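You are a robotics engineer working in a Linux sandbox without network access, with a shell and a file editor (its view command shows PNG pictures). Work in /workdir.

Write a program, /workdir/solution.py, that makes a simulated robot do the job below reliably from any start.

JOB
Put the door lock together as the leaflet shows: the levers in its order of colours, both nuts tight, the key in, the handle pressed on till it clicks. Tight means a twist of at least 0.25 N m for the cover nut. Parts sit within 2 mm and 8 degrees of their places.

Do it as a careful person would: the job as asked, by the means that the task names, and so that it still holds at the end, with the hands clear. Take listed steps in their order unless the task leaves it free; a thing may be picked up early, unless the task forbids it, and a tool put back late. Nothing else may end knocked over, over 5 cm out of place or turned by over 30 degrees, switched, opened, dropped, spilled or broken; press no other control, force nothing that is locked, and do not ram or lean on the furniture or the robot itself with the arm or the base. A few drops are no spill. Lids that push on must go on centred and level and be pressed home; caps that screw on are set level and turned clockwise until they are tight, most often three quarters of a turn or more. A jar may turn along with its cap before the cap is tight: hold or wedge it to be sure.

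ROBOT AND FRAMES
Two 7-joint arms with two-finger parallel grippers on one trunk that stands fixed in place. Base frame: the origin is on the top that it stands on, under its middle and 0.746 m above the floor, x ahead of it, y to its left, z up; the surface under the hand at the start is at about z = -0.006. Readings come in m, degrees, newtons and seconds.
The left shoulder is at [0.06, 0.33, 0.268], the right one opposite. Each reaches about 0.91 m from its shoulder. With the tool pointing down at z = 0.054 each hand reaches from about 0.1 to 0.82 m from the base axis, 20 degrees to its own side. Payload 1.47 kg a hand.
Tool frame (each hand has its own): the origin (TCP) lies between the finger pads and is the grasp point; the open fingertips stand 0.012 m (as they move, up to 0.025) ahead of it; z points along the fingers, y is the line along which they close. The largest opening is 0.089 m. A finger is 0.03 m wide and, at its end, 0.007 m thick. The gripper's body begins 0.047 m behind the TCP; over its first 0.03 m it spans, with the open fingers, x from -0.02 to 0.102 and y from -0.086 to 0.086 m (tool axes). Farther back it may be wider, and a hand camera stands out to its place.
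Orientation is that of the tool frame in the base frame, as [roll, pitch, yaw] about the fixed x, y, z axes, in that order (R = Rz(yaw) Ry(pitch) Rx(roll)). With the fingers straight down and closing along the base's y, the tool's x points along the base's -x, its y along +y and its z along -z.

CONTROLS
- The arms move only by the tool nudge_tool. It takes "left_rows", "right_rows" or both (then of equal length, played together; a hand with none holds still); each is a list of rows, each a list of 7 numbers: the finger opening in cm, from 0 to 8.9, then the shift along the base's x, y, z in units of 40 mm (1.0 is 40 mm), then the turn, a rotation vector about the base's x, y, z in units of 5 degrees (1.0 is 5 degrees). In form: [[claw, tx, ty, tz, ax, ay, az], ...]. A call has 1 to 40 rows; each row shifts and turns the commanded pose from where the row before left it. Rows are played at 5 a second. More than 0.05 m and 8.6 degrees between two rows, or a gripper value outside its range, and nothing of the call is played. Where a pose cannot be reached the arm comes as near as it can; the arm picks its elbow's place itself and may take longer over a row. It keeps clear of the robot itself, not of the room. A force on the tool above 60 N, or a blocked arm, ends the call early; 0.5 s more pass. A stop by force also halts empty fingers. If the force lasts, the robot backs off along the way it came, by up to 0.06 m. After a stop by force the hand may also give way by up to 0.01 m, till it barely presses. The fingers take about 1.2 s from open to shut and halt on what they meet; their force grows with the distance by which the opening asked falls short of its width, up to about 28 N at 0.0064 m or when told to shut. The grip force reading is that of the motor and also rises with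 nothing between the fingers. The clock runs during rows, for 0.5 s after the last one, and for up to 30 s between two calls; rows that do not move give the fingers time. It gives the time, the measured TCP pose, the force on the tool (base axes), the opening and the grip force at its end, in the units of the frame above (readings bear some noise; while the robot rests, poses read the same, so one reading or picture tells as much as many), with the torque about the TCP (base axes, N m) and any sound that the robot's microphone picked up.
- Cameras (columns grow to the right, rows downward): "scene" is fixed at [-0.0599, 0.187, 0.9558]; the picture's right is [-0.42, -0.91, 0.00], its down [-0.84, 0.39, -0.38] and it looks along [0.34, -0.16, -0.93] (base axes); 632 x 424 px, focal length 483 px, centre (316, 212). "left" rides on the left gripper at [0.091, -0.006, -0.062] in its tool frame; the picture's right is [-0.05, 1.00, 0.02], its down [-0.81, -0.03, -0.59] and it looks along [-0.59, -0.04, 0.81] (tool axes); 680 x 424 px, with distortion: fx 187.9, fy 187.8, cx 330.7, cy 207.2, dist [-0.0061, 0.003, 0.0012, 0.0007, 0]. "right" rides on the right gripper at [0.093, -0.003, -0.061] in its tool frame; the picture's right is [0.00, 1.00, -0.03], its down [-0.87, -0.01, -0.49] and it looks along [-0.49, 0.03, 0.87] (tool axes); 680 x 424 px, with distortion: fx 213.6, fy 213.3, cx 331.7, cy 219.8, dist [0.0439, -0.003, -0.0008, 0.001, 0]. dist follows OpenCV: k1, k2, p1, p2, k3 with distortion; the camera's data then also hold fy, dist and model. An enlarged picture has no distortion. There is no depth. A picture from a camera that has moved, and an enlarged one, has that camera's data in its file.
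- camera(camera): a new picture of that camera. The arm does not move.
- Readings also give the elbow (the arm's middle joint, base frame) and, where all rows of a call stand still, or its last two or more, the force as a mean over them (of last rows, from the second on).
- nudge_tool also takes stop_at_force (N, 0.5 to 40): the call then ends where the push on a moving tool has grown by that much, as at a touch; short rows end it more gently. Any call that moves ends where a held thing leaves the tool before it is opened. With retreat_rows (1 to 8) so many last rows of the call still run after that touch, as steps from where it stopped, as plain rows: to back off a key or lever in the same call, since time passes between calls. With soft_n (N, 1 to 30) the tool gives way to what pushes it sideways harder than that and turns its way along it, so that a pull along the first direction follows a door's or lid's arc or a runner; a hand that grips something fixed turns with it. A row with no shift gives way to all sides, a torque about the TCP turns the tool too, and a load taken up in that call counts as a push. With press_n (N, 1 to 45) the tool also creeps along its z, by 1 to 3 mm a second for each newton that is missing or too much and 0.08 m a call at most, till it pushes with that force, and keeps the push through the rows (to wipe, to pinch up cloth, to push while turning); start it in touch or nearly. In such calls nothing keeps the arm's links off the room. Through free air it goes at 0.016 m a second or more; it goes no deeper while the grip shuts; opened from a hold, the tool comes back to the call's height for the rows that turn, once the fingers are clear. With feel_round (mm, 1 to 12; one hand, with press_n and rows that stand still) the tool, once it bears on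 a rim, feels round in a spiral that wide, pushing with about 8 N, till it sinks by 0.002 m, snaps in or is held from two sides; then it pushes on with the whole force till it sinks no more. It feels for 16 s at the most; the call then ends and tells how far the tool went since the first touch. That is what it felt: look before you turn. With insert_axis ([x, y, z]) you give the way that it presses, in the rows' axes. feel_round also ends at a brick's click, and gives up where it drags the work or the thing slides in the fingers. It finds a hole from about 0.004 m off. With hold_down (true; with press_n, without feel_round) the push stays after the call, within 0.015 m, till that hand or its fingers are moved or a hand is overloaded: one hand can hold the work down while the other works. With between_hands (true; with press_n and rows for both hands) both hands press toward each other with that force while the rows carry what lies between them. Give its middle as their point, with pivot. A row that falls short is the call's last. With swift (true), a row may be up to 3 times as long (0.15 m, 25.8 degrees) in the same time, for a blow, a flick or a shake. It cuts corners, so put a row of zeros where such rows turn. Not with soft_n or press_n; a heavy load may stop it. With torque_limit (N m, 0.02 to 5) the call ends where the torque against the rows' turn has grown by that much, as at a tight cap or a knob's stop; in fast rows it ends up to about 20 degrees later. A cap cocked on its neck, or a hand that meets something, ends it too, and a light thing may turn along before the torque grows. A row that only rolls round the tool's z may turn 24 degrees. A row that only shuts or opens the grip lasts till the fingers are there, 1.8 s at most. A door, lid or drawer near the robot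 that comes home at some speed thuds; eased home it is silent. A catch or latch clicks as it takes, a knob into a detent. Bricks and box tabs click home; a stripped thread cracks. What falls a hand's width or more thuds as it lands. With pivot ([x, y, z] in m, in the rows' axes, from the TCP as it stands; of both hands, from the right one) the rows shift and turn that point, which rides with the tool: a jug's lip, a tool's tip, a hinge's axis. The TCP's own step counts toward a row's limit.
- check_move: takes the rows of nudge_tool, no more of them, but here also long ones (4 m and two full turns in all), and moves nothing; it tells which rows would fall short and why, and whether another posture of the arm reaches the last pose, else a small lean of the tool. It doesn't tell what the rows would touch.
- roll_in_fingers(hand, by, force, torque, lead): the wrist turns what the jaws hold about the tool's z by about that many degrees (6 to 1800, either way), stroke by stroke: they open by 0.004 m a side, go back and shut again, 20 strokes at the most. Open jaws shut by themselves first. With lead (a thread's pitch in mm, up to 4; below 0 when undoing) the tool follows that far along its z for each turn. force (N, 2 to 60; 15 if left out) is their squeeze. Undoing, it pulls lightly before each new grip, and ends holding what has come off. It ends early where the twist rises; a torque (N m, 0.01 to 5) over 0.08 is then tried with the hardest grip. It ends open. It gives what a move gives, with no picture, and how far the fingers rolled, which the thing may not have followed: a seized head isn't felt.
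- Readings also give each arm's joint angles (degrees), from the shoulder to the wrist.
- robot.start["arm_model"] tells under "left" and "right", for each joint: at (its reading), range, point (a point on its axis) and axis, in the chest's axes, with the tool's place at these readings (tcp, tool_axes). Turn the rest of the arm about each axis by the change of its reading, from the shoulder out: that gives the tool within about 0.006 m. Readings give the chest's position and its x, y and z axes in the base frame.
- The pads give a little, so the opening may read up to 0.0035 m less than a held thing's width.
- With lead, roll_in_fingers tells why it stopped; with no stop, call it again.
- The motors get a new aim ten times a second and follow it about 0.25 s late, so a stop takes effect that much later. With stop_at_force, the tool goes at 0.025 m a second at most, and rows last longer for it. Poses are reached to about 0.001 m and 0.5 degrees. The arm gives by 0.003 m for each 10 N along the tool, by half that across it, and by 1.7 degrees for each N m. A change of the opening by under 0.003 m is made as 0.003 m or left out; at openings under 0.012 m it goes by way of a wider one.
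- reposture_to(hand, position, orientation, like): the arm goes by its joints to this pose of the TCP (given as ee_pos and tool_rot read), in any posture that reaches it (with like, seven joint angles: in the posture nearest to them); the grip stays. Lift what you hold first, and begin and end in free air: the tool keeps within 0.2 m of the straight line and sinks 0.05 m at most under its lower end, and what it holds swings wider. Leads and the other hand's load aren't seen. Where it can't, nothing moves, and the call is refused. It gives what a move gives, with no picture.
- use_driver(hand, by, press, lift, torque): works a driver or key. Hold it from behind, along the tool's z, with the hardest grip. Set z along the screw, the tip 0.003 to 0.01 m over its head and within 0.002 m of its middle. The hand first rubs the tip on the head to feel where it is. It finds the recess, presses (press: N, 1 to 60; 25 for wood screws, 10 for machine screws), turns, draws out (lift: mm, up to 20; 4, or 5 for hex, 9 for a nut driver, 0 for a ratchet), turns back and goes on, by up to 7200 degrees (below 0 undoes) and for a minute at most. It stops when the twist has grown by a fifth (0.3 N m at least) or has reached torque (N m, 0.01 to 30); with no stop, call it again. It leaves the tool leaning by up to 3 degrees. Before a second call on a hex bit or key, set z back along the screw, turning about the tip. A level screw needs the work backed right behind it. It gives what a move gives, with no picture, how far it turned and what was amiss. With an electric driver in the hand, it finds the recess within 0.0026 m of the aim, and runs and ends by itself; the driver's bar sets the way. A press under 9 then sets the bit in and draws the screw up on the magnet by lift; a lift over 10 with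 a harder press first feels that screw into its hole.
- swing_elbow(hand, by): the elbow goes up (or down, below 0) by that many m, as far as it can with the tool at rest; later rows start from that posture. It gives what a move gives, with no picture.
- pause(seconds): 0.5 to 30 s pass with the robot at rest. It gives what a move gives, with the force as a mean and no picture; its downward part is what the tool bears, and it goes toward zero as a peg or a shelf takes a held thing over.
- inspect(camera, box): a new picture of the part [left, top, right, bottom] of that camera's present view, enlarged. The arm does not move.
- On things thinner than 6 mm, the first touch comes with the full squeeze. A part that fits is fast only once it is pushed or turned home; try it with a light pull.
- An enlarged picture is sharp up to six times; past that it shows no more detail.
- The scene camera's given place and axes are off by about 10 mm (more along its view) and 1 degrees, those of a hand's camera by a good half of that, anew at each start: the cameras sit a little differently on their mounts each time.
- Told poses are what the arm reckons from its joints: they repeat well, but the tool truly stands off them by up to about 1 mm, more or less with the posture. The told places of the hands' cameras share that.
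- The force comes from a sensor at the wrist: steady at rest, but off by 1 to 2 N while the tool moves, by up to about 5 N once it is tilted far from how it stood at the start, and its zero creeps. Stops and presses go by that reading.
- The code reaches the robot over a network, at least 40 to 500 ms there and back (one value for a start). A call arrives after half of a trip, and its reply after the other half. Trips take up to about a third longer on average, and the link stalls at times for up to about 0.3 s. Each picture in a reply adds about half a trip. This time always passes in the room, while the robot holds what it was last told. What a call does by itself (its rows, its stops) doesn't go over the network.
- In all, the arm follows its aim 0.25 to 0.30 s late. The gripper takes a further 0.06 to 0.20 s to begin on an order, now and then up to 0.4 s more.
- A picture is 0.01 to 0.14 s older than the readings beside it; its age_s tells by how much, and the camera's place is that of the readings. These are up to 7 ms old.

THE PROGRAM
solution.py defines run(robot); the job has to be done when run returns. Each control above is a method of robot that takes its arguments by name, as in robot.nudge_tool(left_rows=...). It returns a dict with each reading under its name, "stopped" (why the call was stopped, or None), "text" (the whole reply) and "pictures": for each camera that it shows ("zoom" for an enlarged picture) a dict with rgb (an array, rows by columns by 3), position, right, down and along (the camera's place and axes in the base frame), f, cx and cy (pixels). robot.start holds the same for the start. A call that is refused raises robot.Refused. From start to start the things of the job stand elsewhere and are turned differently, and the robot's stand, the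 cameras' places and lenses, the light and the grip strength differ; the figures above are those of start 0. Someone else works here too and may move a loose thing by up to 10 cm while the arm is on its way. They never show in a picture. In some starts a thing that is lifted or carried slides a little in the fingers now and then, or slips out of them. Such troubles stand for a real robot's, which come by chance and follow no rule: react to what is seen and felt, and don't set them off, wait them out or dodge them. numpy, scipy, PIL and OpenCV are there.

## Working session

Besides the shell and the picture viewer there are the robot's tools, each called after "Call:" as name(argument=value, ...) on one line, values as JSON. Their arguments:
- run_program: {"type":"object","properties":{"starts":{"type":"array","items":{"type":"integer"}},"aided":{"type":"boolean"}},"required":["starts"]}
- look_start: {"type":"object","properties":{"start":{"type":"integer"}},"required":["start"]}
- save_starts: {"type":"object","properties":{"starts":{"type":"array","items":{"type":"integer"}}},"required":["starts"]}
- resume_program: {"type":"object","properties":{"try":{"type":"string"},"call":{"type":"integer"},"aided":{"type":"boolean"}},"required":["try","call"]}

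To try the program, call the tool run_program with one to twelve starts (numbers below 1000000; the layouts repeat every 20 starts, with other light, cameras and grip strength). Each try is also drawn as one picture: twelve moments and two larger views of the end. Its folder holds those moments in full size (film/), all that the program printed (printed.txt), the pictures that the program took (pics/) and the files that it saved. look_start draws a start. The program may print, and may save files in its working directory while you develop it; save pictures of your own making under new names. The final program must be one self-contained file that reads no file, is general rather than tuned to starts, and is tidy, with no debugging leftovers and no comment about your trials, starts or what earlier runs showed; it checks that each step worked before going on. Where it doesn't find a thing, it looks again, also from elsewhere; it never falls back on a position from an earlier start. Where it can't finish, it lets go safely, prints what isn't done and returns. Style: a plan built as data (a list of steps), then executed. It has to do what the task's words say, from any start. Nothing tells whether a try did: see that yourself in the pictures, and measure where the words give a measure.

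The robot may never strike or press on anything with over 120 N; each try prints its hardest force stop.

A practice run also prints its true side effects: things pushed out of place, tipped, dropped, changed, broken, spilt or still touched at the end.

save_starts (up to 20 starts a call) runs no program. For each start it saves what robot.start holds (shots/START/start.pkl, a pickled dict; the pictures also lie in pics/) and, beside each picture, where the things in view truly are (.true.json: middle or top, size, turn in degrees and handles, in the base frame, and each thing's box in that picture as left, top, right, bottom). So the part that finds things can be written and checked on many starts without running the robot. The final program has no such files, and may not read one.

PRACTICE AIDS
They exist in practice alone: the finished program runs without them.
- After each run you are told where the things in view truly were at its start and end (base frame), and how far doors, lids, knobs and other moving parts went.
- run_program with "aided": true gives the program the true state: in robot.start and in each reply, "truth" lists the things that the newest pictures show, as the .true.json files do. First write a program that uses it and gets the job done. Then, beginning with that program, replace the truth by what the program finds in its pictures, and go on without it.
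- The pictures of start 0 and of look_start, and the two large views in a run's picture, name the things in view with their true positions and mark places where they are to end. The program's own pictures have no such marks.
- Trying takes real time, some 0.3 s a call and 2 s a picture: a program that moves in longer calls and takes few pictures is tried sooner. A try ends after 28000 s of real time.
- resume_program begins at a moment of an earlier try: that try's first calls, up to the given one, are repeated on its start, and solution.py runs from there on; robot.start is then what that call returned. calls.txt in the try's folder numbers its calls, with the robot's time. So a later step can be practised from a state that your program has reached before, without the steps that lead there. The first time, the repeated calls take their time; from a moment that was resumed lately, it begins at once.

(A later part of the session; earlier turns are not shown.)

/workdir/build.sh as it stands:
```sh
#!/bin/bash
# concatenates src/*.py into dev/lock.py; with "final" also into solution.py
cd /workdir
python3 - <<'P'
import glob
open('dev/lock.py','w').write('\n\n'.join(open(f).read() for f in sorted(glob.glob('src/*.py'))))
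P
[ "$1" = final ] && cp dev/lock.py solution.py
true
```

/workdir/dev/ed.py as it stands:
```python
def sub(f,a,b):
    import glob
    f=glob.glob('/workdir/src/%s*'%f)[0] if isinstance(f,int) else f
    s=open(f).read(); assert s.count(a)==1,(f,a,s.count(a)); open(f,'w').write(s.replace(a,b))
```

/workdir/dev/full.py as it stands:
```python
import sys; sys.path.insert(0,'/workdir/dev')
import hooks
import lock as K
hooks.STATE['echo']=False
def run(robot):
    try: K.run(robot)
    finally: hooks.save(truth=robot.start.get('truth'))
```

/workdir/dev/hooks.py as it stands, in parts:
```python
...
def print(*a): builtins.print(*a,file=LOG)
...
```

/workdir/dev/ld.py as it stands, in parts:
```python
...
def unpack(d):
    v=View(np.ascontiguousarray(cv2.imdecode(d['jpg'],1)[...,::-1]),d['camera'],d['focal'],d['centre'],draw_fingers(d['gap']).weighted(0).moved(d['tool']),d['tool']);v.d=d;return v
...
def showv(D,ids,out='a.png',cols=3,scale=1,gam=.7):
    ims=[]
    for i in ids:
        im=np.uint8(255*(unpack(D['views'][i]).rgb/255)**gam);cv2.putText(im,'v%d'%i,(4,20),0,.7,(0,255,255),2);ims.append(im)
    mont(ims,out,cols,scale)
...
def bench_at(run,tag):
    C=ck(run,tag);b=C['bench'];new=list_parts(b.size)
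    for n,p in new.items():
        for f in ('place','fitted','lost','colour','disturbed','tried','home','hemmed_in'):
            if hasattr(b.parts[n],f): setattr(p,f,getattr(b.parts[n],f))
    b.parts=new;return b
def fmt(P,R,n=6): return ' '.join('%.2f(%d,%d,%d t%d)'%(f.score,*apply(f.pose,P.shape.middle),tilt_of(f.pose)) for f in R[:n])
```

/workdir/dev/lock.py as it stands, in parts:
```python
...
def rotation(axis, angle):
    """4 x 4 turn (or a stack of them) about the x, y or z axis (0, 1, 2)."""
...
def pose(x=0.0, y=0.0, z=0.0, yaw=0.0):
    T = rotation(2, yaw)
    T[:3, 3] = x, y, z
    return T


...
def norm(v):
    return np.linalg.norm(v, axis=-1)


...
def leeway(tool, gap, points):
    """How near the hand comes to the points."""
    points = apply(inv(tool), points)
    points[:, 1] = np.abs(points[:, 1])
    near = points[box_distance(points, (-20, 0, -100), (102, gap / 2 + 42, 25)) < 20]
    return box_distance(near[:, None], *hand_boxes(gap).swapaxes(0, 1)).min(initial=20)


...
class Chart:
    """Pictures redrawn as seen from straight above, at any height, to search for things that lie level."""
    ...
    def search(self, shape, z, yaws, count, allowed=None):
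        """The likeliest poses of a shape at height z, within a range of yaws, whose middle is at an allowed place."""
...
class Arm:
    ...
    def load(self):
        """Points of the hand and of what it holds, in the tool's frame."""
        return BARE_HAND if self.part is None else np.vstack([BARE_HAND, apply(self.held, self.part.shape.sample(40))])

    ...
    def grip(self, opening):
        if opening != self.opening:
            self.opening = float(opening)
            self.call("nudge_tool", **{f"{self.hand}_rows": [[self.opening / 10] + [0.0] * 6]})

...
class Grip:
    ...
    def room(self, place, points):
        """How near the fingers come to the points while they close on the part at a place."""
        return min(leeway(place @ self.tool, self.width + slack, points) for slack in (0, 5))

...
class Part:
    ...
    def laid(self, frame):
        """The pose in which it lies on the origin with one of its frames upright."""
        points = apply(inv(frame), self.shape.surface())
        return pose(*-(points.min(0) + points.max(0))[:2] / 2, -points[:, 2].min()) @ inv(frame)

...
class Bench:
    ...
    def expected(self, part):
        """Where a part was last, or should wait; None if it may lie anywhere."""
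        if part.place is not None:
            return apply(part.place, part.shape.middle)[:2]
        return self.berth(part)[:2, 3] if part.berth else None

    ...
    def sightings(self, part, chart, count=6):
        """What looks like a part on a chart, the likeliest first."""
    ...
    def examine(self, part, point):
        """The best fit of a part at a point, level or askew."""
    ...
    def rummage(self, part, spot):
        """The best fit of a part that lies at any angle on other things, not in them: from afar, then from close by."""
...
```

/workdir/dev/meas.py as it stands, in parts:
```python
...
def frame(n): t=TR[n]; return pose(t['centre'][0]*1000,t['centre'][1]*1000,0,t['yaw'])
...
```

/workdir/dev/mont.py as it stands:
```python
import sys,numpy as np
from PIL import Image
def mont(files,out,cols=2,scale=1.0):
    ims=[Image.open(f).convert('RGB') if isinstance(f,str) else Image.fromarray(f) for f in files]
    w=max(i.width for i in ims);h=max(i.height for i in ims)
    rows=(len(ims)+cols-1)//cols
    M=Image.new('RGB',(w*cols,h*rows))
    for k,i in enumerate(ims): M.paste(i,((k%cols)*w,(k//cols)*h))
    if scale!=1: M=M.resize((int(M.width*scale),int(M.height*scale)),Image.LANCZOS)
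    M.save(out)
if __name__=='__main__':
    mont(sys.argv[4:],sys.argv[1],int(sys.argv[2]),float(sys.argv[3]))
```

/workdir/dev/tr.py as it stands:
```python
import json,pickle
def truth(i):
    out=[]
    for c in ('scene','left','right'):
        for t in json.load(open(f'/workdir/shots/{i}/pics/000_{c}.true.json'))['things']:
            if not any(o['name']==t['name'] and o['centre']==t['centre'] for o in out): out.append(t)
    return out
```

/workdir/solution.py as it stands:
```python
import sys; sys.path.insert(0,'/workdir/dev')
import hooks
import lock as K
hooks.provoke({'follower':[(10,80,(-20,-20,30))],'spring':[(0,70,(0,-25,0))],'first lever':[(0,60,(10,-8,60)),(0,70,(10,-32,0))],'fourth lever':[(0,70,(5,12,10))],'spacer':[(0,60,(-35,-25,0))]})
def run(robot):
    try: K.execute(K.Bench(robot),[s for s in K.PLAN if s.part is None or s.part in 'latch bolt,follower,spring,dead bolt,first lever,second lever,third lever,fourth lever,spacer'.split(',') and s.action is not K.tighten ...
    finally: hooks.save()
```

```bash
cd /workdir/dev && export OMP_NUM_THREADS=1 && python3 - <<'E'
from ed import sub
sub(60,'''        """How near the fingers come to the points while they close on the part at a place."""
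        return min(leeway(place @ self.tool, self.width + slack, points) for slack in (0, 5))
''','''        """How near the open fingers come to the points; what they would shut on counts as in their way, too."""
        shut, wide = (leeway(place @ self.tool, self.width + slack, points) for slack in (0, 5))
        return min(shut, wide) if shut < -1.5 else wide
''')
E
(cd .. && ./build.sh) && (timeout 500 python3 tp.py 20 21 23 24 25 26 28 29 > tp_b0.txt & timeout 500 python3 tp.py 30 31 33 34 35 38 27 > tp_b1.txt; wait); cat tp_b0.txt tp_b1.txt | cut -c1-260
```

```text
20 34s 49 moves firr:r0+13(l20) spar:rL28 5+2(l20) covr:lL28 3+1(l20) sect:lL-45 7+1(l20)
21 28s 48 moves sprg:lL-1 112+3(l-2) covr:lL15 4+1(l20)
23 24s 47 moves sprg:lL15 2+3(l3) covr:lL15 7+1(l20)
24 29s 54 moves latt:l11+3(l20) sprg:lL-20 1+4(l3) firr:r3+13(l20) covr:lL15 7+1(l20) firt:rL15 3+0(l20)
25 26s 46 moves folr:rL-20 4+1(l20) sprg:lL-1 29+4(l-1) firr:r2+14(l19)
26 28s 62 moves sprg:lL-20 3+3(l3) firr:r1+13(l16) spar:rL15 4+2(l20) covr:lL15 10+0(l20)
28 62s 73 moves latt:r1+15(l20) folr:l1+13(l19) sprg:r2+14(l2) firr:l6+25(l20) secr:l0+15(l18) thir:l0+15(l20) four:l0+15(l20) spar:lL15 0+5(l20) covr:rL28 8+2(l20) sect:lL15 0+6(l20) keyy:rL15 7+11(l20) spie:r1+15(l20)
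29 26s 47 moves
30 26s 44 moves folr:lL-45 6+2(l20) firr:r0+12(l9)
31 27s 58 moves firr:l1+13(l14)
33 23s 50 moves folr:lL28 4+2(l20)
34 28s 40 moves covr:l10+3(l20) sect:lL-20 5+0(l20)
35 31s 47 moves folrDETOUR:lL30 10+42(l20) sprg:lL-20 9+3(l0) firr:r0+13(l18)
38 29s 56 moves folr:lL-45 9+3(l20) firr:r1+12(l18) four:rL-20 8+4(l20) rose:rL-20 2+1(l20)
27 43s 60 moves firr:rL-20 3+11(l20) secr:r5+14(l1) thir:r4+14(l20) four:r2+15(l20) covr:r3+15(l20) sect:lL-20 0+3(l20) keyy:rL15 7+7(l20)
```

```bash
cd /workdir/dev && export OMP_NUM_THREADS=1 && cat t56.py; grep -E "EXAMINED|SEEK" ../runs/057_start134/log.txt | sed -n 1,30p | cut -c1-140
```

```text
from ld import *
import lock as K
for run,tag,n,T in (('056_start113','seek 85','first lever',None),('056_start110','seek 79','follower',1)):
    b=bench_at(run,tag);P=b.parts[n];P.lost=False;P.tried=()
    if T:
        D=load(56,110);views=[unpack(D['views'][i]) for i in (86,87,88)];t=time.time()
        F=ranked(tumbled_fits(P.shape,P.tumbles,views,np.array([265,15,10.]),40));print(fmt(P,F),len(P.tumbles),time.time()-t);P.place=F[0].pose
        print('sunk',[b.surroundings(P).holds(apply(pose(z=1.5)@f.pose,P.shape.surface())).mean().round(2) for f in F])
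    t=time.time();pts=b.surroundings(P).surface()
    for g in improvise(b,P): print(twist_of(g.frame).round(),round(g.width,1),round(g.cost),round(leeway(P.place@g.tool,g.width+5,pts),1),round(hindrance(b,P,P.place,g,pts)))
    print(time.time()-t)
    arm,g,place,q=choose(b,P);print('->',arm.hand,twist_of(g.frame).round(),g.lean,g.width,g.spare,leeway(place@g.tool,g.width+5,pts),time.time()-t)
   SEEK follower 44
   EXAMINED follower at [256. -44.   4.] -> 0.67 [253.2 -62.7   6.5] up [-0.42 -0.24 -0.88] low 2.2 v50 12s
   SEEK spring 92
   EXAMINED spring at [306. -68.  20.] -> 0.27 [310.7 -66.2   2.1] up [-0.  0.  1.] low 5.9 v98 8s
   EXAMINED spring at [325. -99.  12.] -> 0.27 [ 317.8 -109.6    6. ] up [0. 0. 1.] low 9.8 v101 8s
   EXAMINED spring at [318. -78.   4.] -> 0.29 [312.1 -67.1   0. ] up [-0.  0.  1.] low 3.9 v104 8s
   EXAMINED/RUMMAGED spring at [250. -94.] -> 0.51 [236.7 -64.9  -0.6] up [ 0.07 -0.16 -0.98] low 2.4 v110 82s
   SEEK spring 114
   EXAMINED spring at [ 338. -107.   20.] -> 0.27 [ 329.9 -104.2   -4.7] up [0. 0. 1.] low -0.9 v120 8s
   EXAMINED spring at [315. -64.  -4.] -> 0.27 [311.8 -66.9  -1. ] up [ 0. -0.  1.] low 2.8 v123 7s
   EXAMINED spring at [297. -38.  -4.] -> 0.23 [292.3 -20.5  -3.2] up [-0. -0.  1.] low 0.6 v126 8s
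   EXAMINED/RUMMAGED spring at [393. -80.] -> 0.53 [394.  -82.1  -6.1] up [-0.02  1.    0.  ] low -2.5 v132 86s
   SEEK spring 135
   EXAMINED spring at [ 335. -111.   -4.] -> 0.27 [ 332.1 -105.9   -1.2] up [ 0. -0.  1.] low 2.6 v141 8s
   EXAMINED spring at [ 340. -101.   28.] -> 0.26 [ 330.2 -113.2   10.2] up [0. 0. 1.] low 14.0 v144 8s
   EXAMINED spring at [296. -29.  -4.] -> 0.22 [290.9 -23.3  11.8] up [-0.  0.  1.] low 15.6 v147 8s
   EXAMINED/RUMMAGED spring at [395. -80.] -> 0.51 [393.8 -81.9  -6.6] up [ 0.01 -0.07  1.  ] low -2.8 v153 89s
   EXAMINED spring at [312. -66.  -4.] -> 0.28 [311.9 -66.   -2.7] up [-0. -0.  1.] low 1.2 v160 8s
   EXAMINED spring at [ 316. -109.   -4.] -> 0.27 [ 314.8 -105.9   11.7] up [0. 0. 1.] low 15.5 v163 8s
   EXAMINED spring at [328. -99.   4.] -> 0.26 [ 320.4 -102.9   14.9] up [ 0. -0.  1.] low 18.8 v166 8s
   EXAMINED/RUMMAGED spring at [273. -84.] -> 0.24 [ 249.7 -116.1    6.6] up [ 0.95 -0.1   0.29] low 2.3 v172 85s
   SEEK first lever 198
   EXAMINED first lever at [ 272. -102.    0.] -> 0.83 [ 272.1 -102.6   -1.6] up [-0. -0.  1.] low 5.5 v204 7s
   SEEK case 207
   EXAMINED case at [275. -84.  11.] -> 0.57 [274.6 -84.5  10.5] up [0. 0. 1.] low -0.5 v213 7s
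   SEEK first lever 214
   EXAMINED first lever at [ 272. -103.    1.] -> 0.89 [ 272.1 -102.6   -1.4] up [-0.01 -0.    1.  ] low 5.6 v220 5s
   SEEK case 222
   EXAMINED case at [275. -85.  11.] -> 0.61 [274.7 -84.6  10.5] up [0. 0. 1.] low -0.4 v228 7s
   SEEK first lever 229
```

```bash
cd /workdir/dev && export OMP_NUM_THREADS=1 && cat > t58.py <<'E'
from ld import *
import lock as K
D=load(57,134)
V=lambda r:[unpack(D['views'][i]) for i in r]
for n0,ex in ((92,110),(114,132),(135,153)):
    b=bench_at('057_start134','seek %d'%n0);P=b.parts['spring'];t=time.time()
    c=np.r_[b.expected(P),0];ch=Chart(V(range(n0,n0+4)),c-180,c+180,1.0)
    R=b.sightings(P,ch);print(n0,c,fmt(P,R,8),'%.0fs'%(time.time()-t))
    b.circle=lambda p,r:V(range(ex-2,ex+1))
    f=b.examine(P,{92:np.array([236.7,-64.9,0]),114:np.array([394,-82,-4.]),135:np.array([394,-82,-4.])}[n0]);print('   ex',fmt(P,[f]),f.seen,'%.0fs'%(time.time()-t))
showv(D,[92,93,114,116,131,132],scale=.8)
E
python3 t58.py
```

```text
92 [250.13 -94.15   0.  ] 0.36(309,-66,4 t59) 0.36(311,-65,-3 t0) 0.35(311,-66,-3 t119) 0.35(309,-65,4 t0) 0.35(306,-68,20 t59) 0.35(321,-99,20 t179) 0.35(305,-67,20 t0) 0.35(325,-98,4 t59) 11s
   ex 0.57(237,-65,-1 t59) 1042.9614527438234 26s
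114 [393.03 -79.71   0.  ] 0.36(331,-102,4 t59) 0.35(331,-107,-3 t179) 0.35(337,-107,20 t59) 0.35(333,-110,-3 t59) 0.35(334,-105,12 t179) 0.34(333,-102,12 t60) 0.34(337,-106,20 t0) 0.34(336,-105,20 t120) 14s
   ex 0.58(394,-81,-6 t60) 1042.7464100687455 27s
135 [394.92 -79.85   0.  ] 0.35(335,-110,4 t59) 0.34(332,-111,-3 t179) 0.34(334,-110,4 t179) 0.33(336,-109,4 t120) 0.33(334,-108,-3 t60) 0.33(334,-111,-3 t0) 0.33(329,-103,-3 t119) 0.33(329,-101,-3 t59) 14s
   ex 0.56(393,-81,-6 t59) 1042.088456846976 26s
```

View /workdir/dev/a.png

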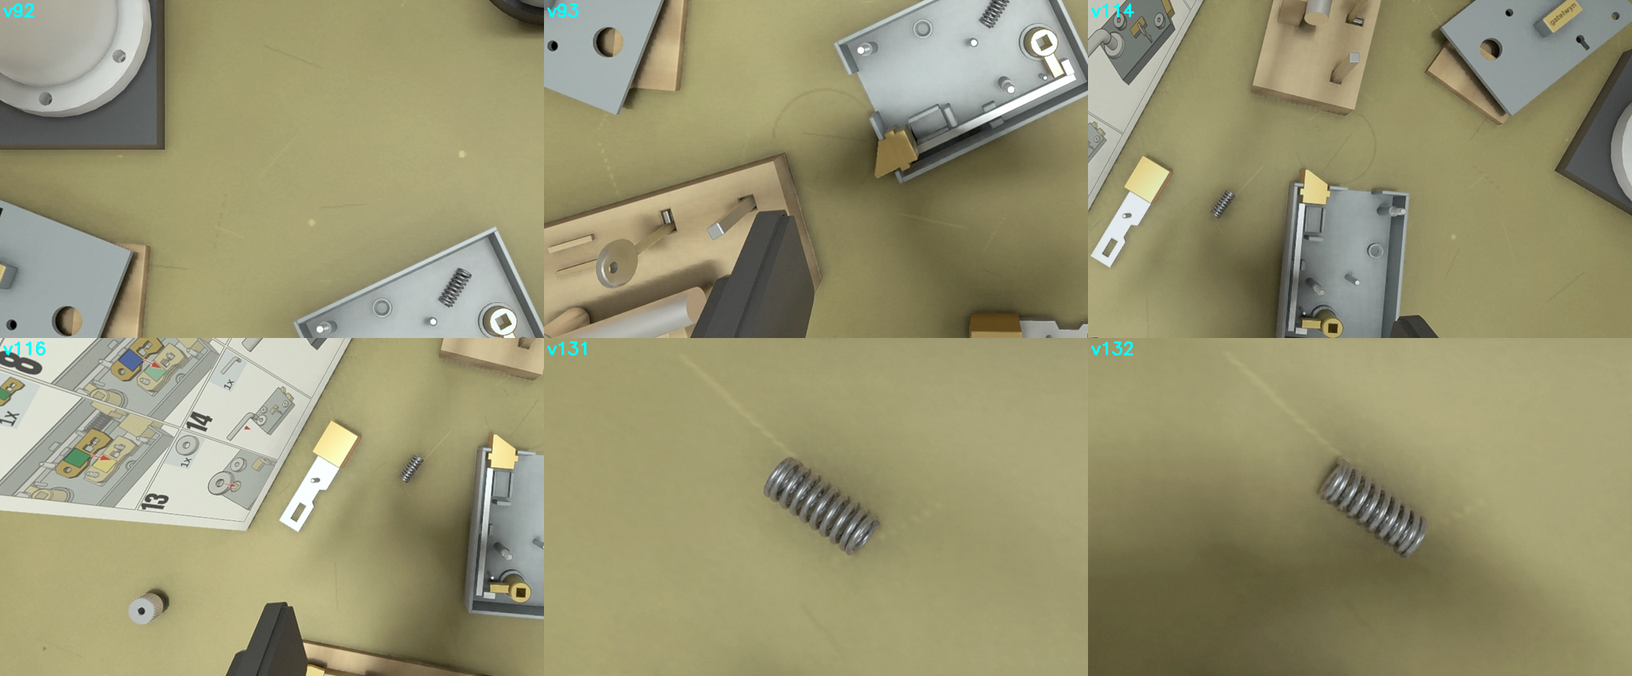

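```bash
cd /workdir/dev && export OMP_NUM_THREADS=1 && cat > t58.py <<'E'
from ld import *
import lock as K
D=load(57,134)
V=lambda r:[unpack(D['views'][i]) for i in r]
for n0,ex in ((92,110),(114,132),(135,153)):
  for cell in(.7,.55):
    b=bench_at('057_start134','seek %d'%n0);P=b.parts['spring'];t=time.time()
    c=np.r_[b.expected(P),0];ch=Chart(V(range(n0,n0+4)),c-180*cell,c+180*cell,cell)
    R=b.sightings(P,ch);print(n0,cell,fmt(P,R,6),'%.0fs'%(time.time()-t))
E
python3 t58.py
```

```text
92 0.7 0.36(309,-66,4 t59) 0.36(328,-98,-3 t119) 0.36(312,-64,-3 t119) 0.36(322,-100,20 t119) 0.35(321,-100,20 t59) 0.35(322,-99,20 t179) 11s
92 0.55 0.36(321,-98,20 t59) 0.36(322,-99,20 t119) 0.36(308,-66,4 t179) 0.36(310,-67,4 t59) 0.35(328,-98,-3 t179) 0.35(325,-98,4 t59) 13s
114 0.7 0.36(333,-110,-3 t120) 0.36(333,-110,-3 t60) 0.36(331,-105,-3 t120) 0.36(332,-103,-3 t59) 0.36(331,-108,-3 t179) 0.35(335,-107,12 t179) 15s
114 0.55 0.36(333,-111,-3 t60) 0.36(330,-105,-3 t120) 0.35(334,-108,4 t59) 0.35(332,-107,-3 t0) 0.35(332,-106,-3 t59) 0.35(335,-109,-3 t119) 16s
135 0.7 0.37(311,-65,-3 t120) 0.35(316,-66,12 t119) 0.34(315,-67,12 t120) 0.34(313,-65,-3 t119) 0.34(332,-108,-3 t119) 0.34(334,-107,-3 t120) 14s
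135 0.55 0.37(310,-65,-3 t179) 0.36(313,-66,4 t120) 0.35(313,-66,4 t119) 0.35(311,-65,-3 t120) 0.35(335,-110,4 t60) 0.35(313,-67,4 t0) 15s
```

```bash
cd /workdir/dev && export OMP_NUM_THREADS=1 && cat > t58.py <<'E'
from ld import *
import lock as K
D=load(57,134)
V=lambda r:[unpack(D['views'][i]) for i in r]
for n0,tr in ((92,(236.7,-64.9)),(114,(394,-82)),(135,(394,-82))):
    b=bench_at('057_start134','seek %d'%n0);P=b.parts['spring'];t=time.time()
    c=np.r_[b.expected(P),0];ch=Chart(V(range(n0,n0+4)),c-180,c+180,1.)
    R=b.sightings(P,ch);G=[(k,f) for k,f in enumerate(R) if norm(f.pose[:2,3]-tr)<8]
    print(n0,len(R),[k for k,f in G][:5],fmt(P,[f for k,f in G],6),'%.0fs'%(time.time()-t))
    print('   search rank',[g[:2,3].round() for g in ch.search(P.shape,b.room.table+6,(0,180),6)])
E
python3 t58.py
```

```text
92 188 []  9s
   search rank [array([ 330., -101.]), array([ 335., -106.]), array([321., -78.]), array([311., -67.]), array([317., -84.]), array([329., -94.])]
114 188 []  12s
   search rank [array([295., -20.]), array([314., -63.]), array([298., -38.]), array([298., -27.]), array([ 334., -109.]), array([ 332., -101.])]
135 188 []  12s
   search rank [array([ 333., -107.]), array([298., -27.]), array([ 332., -100.]), array([293., -17.]), array([283.,  73.]), array([302., -33.])]
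```

```bash
cd /workdir/dev && export OMP_NUM_THREADS=1 && python3 - <<'E'
from ed import sub
sub(60,'''        """Its poses on the origin with each side up that it can be gripped from; a spring may roll onto any."""
        frames = [grip.frame for grip in self.grips] + [rotation(0, roll) for roll in (60, 120, 180) if self.coiled]
        return list({tuple(frame[:3, 2].round(2)): self.laid(frame) for frame in frames}.values())
''','''        """Its poses on the origin with each side up that it can be gripped from."""
        return list({tuple(grip.frame[:3, 2].round(2)): self.laid(grip.frame) for grip in self.grips}.values())
''')
E
(cd .. && ./build.sh); grep -E "EXAMINED|SEEK" ../runs/057_start134/log.txt | tail -22 | cut -c1-140
cat > t58.py <<'E'
from ld import *
import lock as K,sys
def go(run,st,tag,name,spot,sets):
    D=load(run,st);b=bench_at('%03d_start%d'%(run,st),tag);P=b.parts[name];it=iter(sets);t=time.time()
    b.circle=lambda p,r:(print('   at',p.round()),[unpack(D['views'][i]) for i in next(it)])[1]
    f=b.rummage(P,np.array(spot));print(name,fmt(P,[f]),'%.0fs'%(time.time()-t))
if sys.argv[1]=='0':
    go(56,110,'seek 79','follower',(265,15.),[(86,87,88)]*2)
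    go(57,134,'seek 92','spring',(250,-94.),[(105,106,107),(108,109,110)])
else:
    go(57,134,'seek 296','first lever',(254,-107.),[(303,304,305)]*2)
E
python3 t58.py 0 > a0.txt 2>&1 & python3 t58.py 1; wait; cat a0.txt
```

```text
   SEEK first lever 245
   EXAMINED first lever at [270. -98.   1.] -> 0.88 [270.1 -98.1  -1.2] up [-0.01 -0.    1.  ] low 5.7 v251 7s
   SEEK case 253
   EXAMINED case at [279. -81.  11.] -> 0.60 [279.  -80.9  10.4] up [-0. -0.  1.] low -0.4 v259 7s
   SEEK first lever 260
   EXAMINED first lever at [273. -99.   0.] -> 0.87 [273.3 -99.1  -0.9] up [-0.01  0.    1.  ] low 6.0 v266 7s
   SEEK first lever 270
   EXAMINED first lever at [393. -80.  -7.] -> 0.81 [393.1 -80.6  -8.2] up [0. 0. 1.] low -1.0 v276 7s
   SEEK first lever 280
   EXAMINED first lever at [ 254. -107.    0.] -> 0.82 [ 254.  -107.4   -0.7] up [ 0. -0.  1.] low 6.5 v286 6s
   SEEK case 289
   EXAMINED case at [289. -73.  11.] -> 0.64 [289.  -73.3  10.7] up [0. 0. 1.] low -0.3 v295 7s
   SEEK first lever 296
   EXAMINED first lever at [341. -74.   9.] -> 0.00 [329.  -81.1   7.2] up [ 0.  0. -1.] low 14.4 v302 8s
   EXAMINED/RUMMAGED first lever at [ 254. -107.] -> 0.38 [317.9 -20.8   3.7] up [-0.01  0.97 -0.23] low -0.2 v308 105s
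   EXAMINED first lever at [215.  88.   9.] -> 0.62 [213.9  89.5   6.9] up [ 0.  0. -1.] low 14.1 v315 6s
   EXAMINED first lever at [267. 105.   9.] -> 0.00 [265.9 106.3   6.9] up [ 0. -0.  1.] low 14.1 v318 6s
   EXAMINED/RUMMAGED first lever at [289. -73.] -> 0.00 [350.6 -85.3   2.9] up [-0.02  1.    0.02] low -1.3 v324 106s
   SEEK case 326
   EXAMINED case at [289. -73.  11.] -> 0.64 [289.  -73.3  10.7] up [ 0. -0.  1.] low -0.3 v332 6s
   SEEK first lever 333
   EXAMINED first lever at [215.  89.   9.] -> 0.63 [214.1  89.1   6.5] up [ 0.  0. -1.] low 13.7 v339 6s
   at [ 254. -107.    6.]
   at [327. -34.  11.]
first lever 0.48(334,-46,4 t114) 108s
   at [265.  15.   8.]
   at [250.  25.  15.]
follower 0.61(250,24,15 t104) 100s
   at [250. -94.   6.]
   at [237. -65.   0.]
spring 0.51(236,-64,0 t175) 94s
```

```bash
cd /workdir && cp dev/full.py solution.py && awk 'length>120{print FILENAME": "FNR}' src/*.py; python3 -m pyflakes dev/lock.py 2>&1 | head
```

```text
python3.13: No module named pyflakes
```

Call:
run_program(starts=[111,110,113,114,117,119])

```text
start 111: the program ran to its end; ended at 2202 s after 1090 calls; force stops 0; side effects: none; picture: runs/058_start111/film.png
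truly, at the start (base frame, m): lock case middle [0.33, -0.294, 0.019], turned -68.0 degrees; red lock lever middle [0.312, -0.144, 0.016], turned 126.0 degrees; yellow lock lever middle [0.354, -0.117, 0.016], turned 121.0 degrees; green lock lever middle [0.458, -0.074, 0.016], turned -87.0 degrees; blue lock lever middle [0.408, -0.097, 0.016], turned 124.0 degrees; latch bolt middle [0.448, -0.26, 0.009], turned -88.0 degrees; dead bolt middle [0.531, -0.261, 0.009], turned -72.0 degrees; brass follower middle [0.484, -0.002, 0.012], turned -71.0 degrees; nylon spacer middle [0.294, 0.033, 0.002], turned -82.0 degrees; handle rose middle [0.371, -0.021, 0.003], turned -114.0 degrees; lock cover middle [0.378, -0.527, 0.022], turned 106.0 degrees; square spindle middle [0.476, -0.432, 0.031], turned -174.0 degrees; door key middle [0.485, -0.484, 0.039], turned -79.0 degrees; coil spring middle [0.485, -0.564, 0.026], turned 120.0 degrees; cover nut middle [0.541, -0.009, 0.009], turned 118.0 degrees; cover nut middle [0.258, -0.017, 0.009], turned 62.0 degrees
truly, at the end (base frame, m): lock case middle [0.336, -0.302, 0.019], turned -70.0 degrees; red lock lever middle [0.33, -0.317, 0.008], turned -70.0 degrees; yellow lock lever middle [0.33, -0.318, 0.011], turned -70.0 degrees; green lock lever middle [0.33, -0.317, 0.013], turned -70.0 degrees; blue lock lever middle [0.33, -0.318, 0.016], turned -70.0 degrees; latch bolt middle [0.369, -0.303, 0.012], turned -70.0 degrees; dead bolt middle [0.336, -0.335, 0.012], turned -70.0 degrees; brass follower middle [0.334, -0.251, 0.015], turned -69.0 degrees; nylon spacer middle [0.322, -0.297, 0.02], turned -1.0 degrees; handle rose middle [0.326, -0.253, 0.031], turned -78.0 degrees; lock cover middle [0.337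, -0.303, 0.03], turned -70.0 degrees; square spindle middle [0.326, -0.254, 0.03], turned -69.0 degrees; door key middle [0.31, -0.332, 0.038], turned -70.0 degrees; coil spring middle [0.373, -0.331, 0.014], turned -70.0 degrees; cover nut middle [0.352, -0.278, 0.036], turned 166.0 degrees; cover nut middle [0.32, -0.365, 0.036], turned 121.0 degrees

start 110: the program ran to its end; ended at 2127 s after 1150 calls; force stops 0; side effects: none; picture: runs/058_start110/film.png
truly, at the start (base frame, m): lock case middle [0.24, -0.035, 0.013], turned -115.0 degrees; red lock lever middle [0.218, 0.132, 0.008], turned -87.0 degrees; yellow lock lever middle [0.38, 0.123, 0.008], turned 96.0 degrees; green lock lever middle [0.271, 0.13, 0.008], turned -100.0 degrees; blue lock lever middle [0.328, 0.125, 0.008], turned -83.0 degrees; latch bolt middle [0.365, -0.104, 0.003], turned -107.0 degrees; dead bolt middle [0.452, 0.02, 0.003], turned -92.0 degrees; brass follower middle [0.121, 0.197, 0.005], turned -110.0 degrees; nylon spacer middle [0.285, 0.232, -0.004], turned -68.0 degrees; handle rose middle [0.392, 0.245, -0.003], turned -135.0 degrees; lock cover middle [0.255, -0.243, 0.016], turned 85.0 degrees; square spindle middle [0.348, -0.231, 0.025], turned 71.0 degrees; door key middle [0.343, -0.285, 0.034], turned -96.0 degrees; coil spring middle [0.333, -0.366, 0.02], turned 76.0 degrees; cover nut middle [0.401, 0.306, 0.003], turned 80.0 degrees; cover nut middle [0.452, 0.13, 0.003], turned 99.0 degrees
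truly, at the end (base frame, m): lock case middle [0.244, -0.034, 0.013], turned -115.0 degrees; red lock lever middle [0.227, -0.041, 0.001], turned -115.0 degrees; yellow lock lever middle [0.228, -0.041, 0.004], turned -115.0 degrees; green lock lever middle [0.227, -0.04, 0.007], turned -115.0 degrees; blue lock lever middle [0.227, -0.04, 0.01], turned -115.0 degrees; latch bolt middle [0.267, -0.058, 0.006], turned -115.0 degrees; dead bolt middle [0.219, -0.059, 0.006], turned -115.0 degrees; nylon spacer middle [0.237, -0.019, 0.014], turned 12.0 degrees; handle rose middle [0.272, 0.01, 0.025], turned -56.0 degrees; lock cover middle [0.244, -0.034, 0.025], turned -115.0 degrees; square spindle middle [0.272, 0.009, 0.024], turned 156.0 degrees; door key middle [0.205, -0.035, 0.033], turned -115.0 degrees; coil spring middle [0.25, -0.084, 0.007], turned -115.0 degrees; cover nut middle [0.185, -0.069, 0.031], turned 19.0 degrees; cover nut middle [0.273, -0.028, 0.031], turned 170.0 degrees; door handle middle [0.292, 0.054, 0.059], turned -114.0 degrees

start 113: the program ran to its end; ended at 1726 s after 1041 calls; force stops 0; side effects: none; picture: runs/058_start113/film.png
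truly, at the start (base frame, m): lock case middle [0.341, 0.101, 0.012], turned -80.0 degrees; red lock lever middle [0.362, 0.259, 0.009], turned 97.0 degrees; yellow lock lever middle [0.302, 0.256, 0.009], turned -92.0 degrees; green lock lever middle [0.257, 0.262, 0.009], turned 70.0 degrees; blue lock lever middle [0.415, 0.246, 0.009], turned -72.0 degrees; latch bolt middle [0.453, 0.059, 0.002], turned -89.0 degrees; dead bolt middle [0.498, 0.023, 0.002], turned -89.0 degrees; brass follower middle [0.572, 0.304, 0.004], turned -171.0 degrees; nylon spacer middle [0.424, 0.33, -0.005], turned -72.0 degrees; handle rose middle [0.498, 0.259, -0.004], turned -70.0 degrees; lock cover middle [0.278, -0.164, 0.014], turned -83.0 degrees; square spindle middle [0.39, -0.139, 0.024], turned -175.0 degrees; door key middle [0.407, -0.191, 0.033], turned -72.0 degrees; coil spring middle [0.427, -0.252, 0.019], turned 114.0 degrees; cover nut middle [0.21, 0.358, 0.002], turned 60.0 degrees; cover nut middle [0.482, 0.208, 0.002], turned 57.0 degrees
truly, at the end (base frame, m): lock case middle [0.344, 0.101, 0.012], turned -79.0 degrees; red lock lever middle [0.336, 0.086, 0.0], turned -79.0 degrees; yellow lock lever middle [0.336, 0.086, 0.003], turned -79.0 degrees; green lock lever middle [0.336, 0.086, 0.006], turned -79.0 degrees; blue lock lever middle [0.335, 0.086, 0.009], turned -79.0 degrees; latch bolt middle [0.378, 0.095, 0.004], turned -79.0 degrees; dead bolt middle [0.34, 0.066, 0.005], turned -79.0 degrees; brass follower middle [0.351, 0.154, 0.007], turned -81.0 degrees; nylon spacer middle [0.331, 0.109, 0.013], turned -17.0 degrees; handle rose middle [0.342, 0.153, 0.024], turned 135.0 degrees; lock cover middle [0.345, 0.102, 0.024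], turned -79.0 degrees; door key middle [0.311, 0.077, 0.032], turned -79.0 degrees; cover nut middle [0.364, 0.123, 0.03], turned -160.0 degrees; cover nut middle [0.317, 0.039, 0.03], turned -165.0 degrees; door handle middle [0.335, 0.201, 0.058], turned -81.0 degrees

start 114: the program ran to its end; ended at 1282 s after 813 calls; force stops 0; side effects: none; picture: runs/058_start114/film.png
truly, at the start (base frame, m): lock case middle [0.275, -0.082, 0.01], turned -64.0 degrees; red lock lever middle [0.317, 0.125, 0.008], turned -76.0 degrees; yellow lock lever middle [0.214, 0.09, 0.008], turned -70.0 degrees; green lock lever middle [0.372, 0.143, 0.008], turned -71.0 degrees; blue lock lever middle [0.266, 0.107, 0.008], turned -71.0 degrees; latch bolt middle [0.393, -0.078, 0.0], turned -96.0 degrees; dead bolt middle [0.463, -0.03, 0.001], turned -91.0 degrees; brass follower middle [0.378, 0.033, 0.003], turned 27.0 degrees; nylon spacer middle [0.364, 0.222, -0.006], turned -113.0 degrees; handle rose middle [0.294, 0.262, -0.005], turned -53.0 degrees; lock cover middle [0.234, -0.36, 0.014], turned -111.0 degrees; square spindle middle [0.363, -0.226, 0.022], turned -150.0 degrees; door key middle [0.378, -0.277, 0.031], turned -74.0 degrees; coil spring middle [0.396, -0.336, 0.017], turned 102.0 degrees; cover nut middle [0.535, 0.147, 0.0], turned 119.0 degrees; cover nut middle [0.113, 0.157, 0.0], turned 109.0 degrees
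truly, at the end (base frame, m): lock case middle [0.277, -0.076, 0.01], turned -60.0 degrees; red lock lever middle [0.274, -0.093, -0.001], turned -60.0 degrees; green lock lever middle [0.274, -0.092, 0.005], turned -60.0 degrees; blue lock lever middle [0.274, -0.092, 0.008], turned -59.0 degrees; latch bolt middle [0.31, -0.071, 0.003], turned -60.0 degrees; dead bolt middle [0.284, -0.11, 0.003], turned -60.0 degrees; brass follower middle [0.266, -0.026, 0.006], turned -63.0 degrees; nylon spacer middle [0.262, -0.074, 0.012], turned 53.0 degrees; handle rose middle [0.259, -0.029, 0.022], turned 140.0 degrees; lock cover middle [0.278, -0.076, 0.022], turned -60.0 degrees; square spindle middle [0.259, -0.029, 0.021], turned -63.0 degrees; door key middle [0.257, -0.108, 0.03], turned -61.0 degrees; coil spring middle [0.32, -0.101, 0.005], turned -60.0 degrees; cover nut middle [0.289, -0.05, 0.028], turned 75.0 degrees; cover nut middle [0.272, -0.142, 0.028], turned -120.0 degrees; door handle middle [0.237, 0.013, 0.055], turned -62.0 degrees

start 117: the program ran to its end; ended at 2225 s after 1071 calls; force stops 0; side effects: none; picture: runs/058_start117/film.png
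truly, at the start (base frame, m): lock case middle [0.277, 0.012, 0.016], turned -96.0 degrees; red lock lever middle [0.192, 0.245, 0.012], turned -92.0 degrees; yellow lock lever middle [0.242, 0.242, 0.012], turned -95.0 degrees; green lock lever middle [0.295, 0.249, 0.012], turned 85.0 degrees; blue lock lever middle [0.356, 0.243, 0.012], turned 87.0 degrees; latch bolt middle [0.404, 0.002, 0.006], turned -116.0 degrees; dead bolt middle [0.434, 0.175, 0.006], turned -80.0 degrees; brass follower middle [0.275, 0.336, 0.008], turned -96.0 degrees; nylon spacer middle [0.336, 0.339, -0.001], turned -116.0 degrees; handle rose middle [0.491, 0.266, 0.0], turned -58.0 degrees; lock cover middle [0.319, -0.169, 0.018], turned -84.0 degrees; square spindle middle [0.414, -0.136, 0.027], turned 5.0 degrees; door key middle [0.413, -0.187, 0.035], turned -91.0 degrees; coil spring middle [0.413, -0.242, 0.022], turned 87.0 degrees; cover nut middle [0.45, 0.401, 0.006], turned 97.0 degrees; cover nut middle [0.461, 0.334, 0.006], turned 113.0 degrees
truly, at the end (base frame, m): lock case middle [0.278, 0.019, 0.016], turned -98.0 degrees; yellow lock lever middle [0.266, 0.008, 0.007], turned -98.0 degrees; green lock lever middle [0.266, 0.009, 0.01], turned -98.0 degrees; blue lock lever middle [0.266, 0.009, 0.013], turned -98.0 degrees; latch bolt middle [0.307, 0.003, 0.009], turned -98.0 degrees; dead bolt middle [0.263, -0.011, 0.009], turned -98.0 degrees; brass follower middle [0.3, 0.065, 0.011], turned -99.0 degrees; nylon spacer middle [0.269, 0.03, 0.017], turned -138.0 degrees; handle rose middle [0.293, 0.067, 0.027], turned -37.0 degrees; lock cover middle [0.279, 0.02, 0.027], turned -98.0 degrees; square spindle middle [0.292, 0.066, 0.026], turned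 82.0 degrees; door key middle [0.244, 0.008, 0.034], turned -98.0 degrees; cover nut middle [0.235, -0.028, 0.033], turned -18.0 degrees; cover nut middle [0.303, 0.033, 0.033], turned -60.0 degrees; door handle middle [0.299, 0.112, 0.059], turned -98.0 degrees

start 119: the program ran to its end; ended at 2082 s after 1035 calls; force stops 0; side effects: none; picture: runs/058_start119/film.png
truly, at the start (base frame, m): lock case middle [0.277, 0.055, 0.018], turned -86.0 degrees; red lock lever middle [0.166, 0.198, 0.015], turned 97.0 degrees; yellow lock lever middle [0.347, 0.222, 0.015], turned 97.0 degrees; green lock lever middle [0.226, 0.206, 0.015], turned 97.0 degrees; blue lock lever middle [0.286, 0.214, 0.015], turned 97.0 degrees; latch bolt middle [0.369, 0.023, 0.008], turned -78.0 degrees; dead bolt middle [0.45, 0.076, 0.008], turned -85.0 degrees; brass follower middle [0.473, 0.209, 0.011], turned -14.0 degrees; nylon spacer middle [0.418, 0.186, 0.001], turned -98.0 degrees; handle rose middle [0.349, 0.314, 0.002], turned -112.0 degrees; lock cover middle [0.215, -0.167, 0.02], turned 96.0 degrees; square spindle middle [0.352, -0.195, 0.03], turned 6.0 degrees; door key middle [0.37, -0.246, 0.039], turned -84.0 degrees; coil spring middle [0.39, -0.305, 0.025], turned 109.0 degrees; cover nut middle [0.447, 0.351, 0.008], turned 68.0 degrees; cover nut middle [0.224, 0.33, 0.008], turned 111.0 degrees
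truly, at the end (base frame, m): lock case middle [0.281, 0.054, 0.018], turned -86.0 degrees; yellow lock lever middle [0.27, 0.04, 0.009], turned -87.0 degrees; blue lock lever middle [0.27, 0.04, 0.015], turned -87.0 degrees; latch bolt middle [0.313, 0.044, 0.011], turned -87.0 degrees; dead bolt middle [0.272, 0.021, 0.011], turned -87.0 degrees; brass follower middle [0.293, 0.104, 0.013], turned -86.0 degrees; nylon spacer middle [0.269, 0.062, 0.019], turned 130.0 degrees; handle rose middle [0.286, 0.104, 0.03], turned 71.0 degrees; lock cover middle [0.281, 0.054, 0.03], turned -86.0 degrees; door key middle [0.246, 0.034, 0.038], turned -87.0 degrees; cover nut middle [0.303, 0.072, 0.036], turned 172.0 degrees; cover nut middle [0.247, -0.004, 0.036], turned 12.0 degrees; door handle middle [0.282, 0.152, 0.063], turned -86.0 degrees
```

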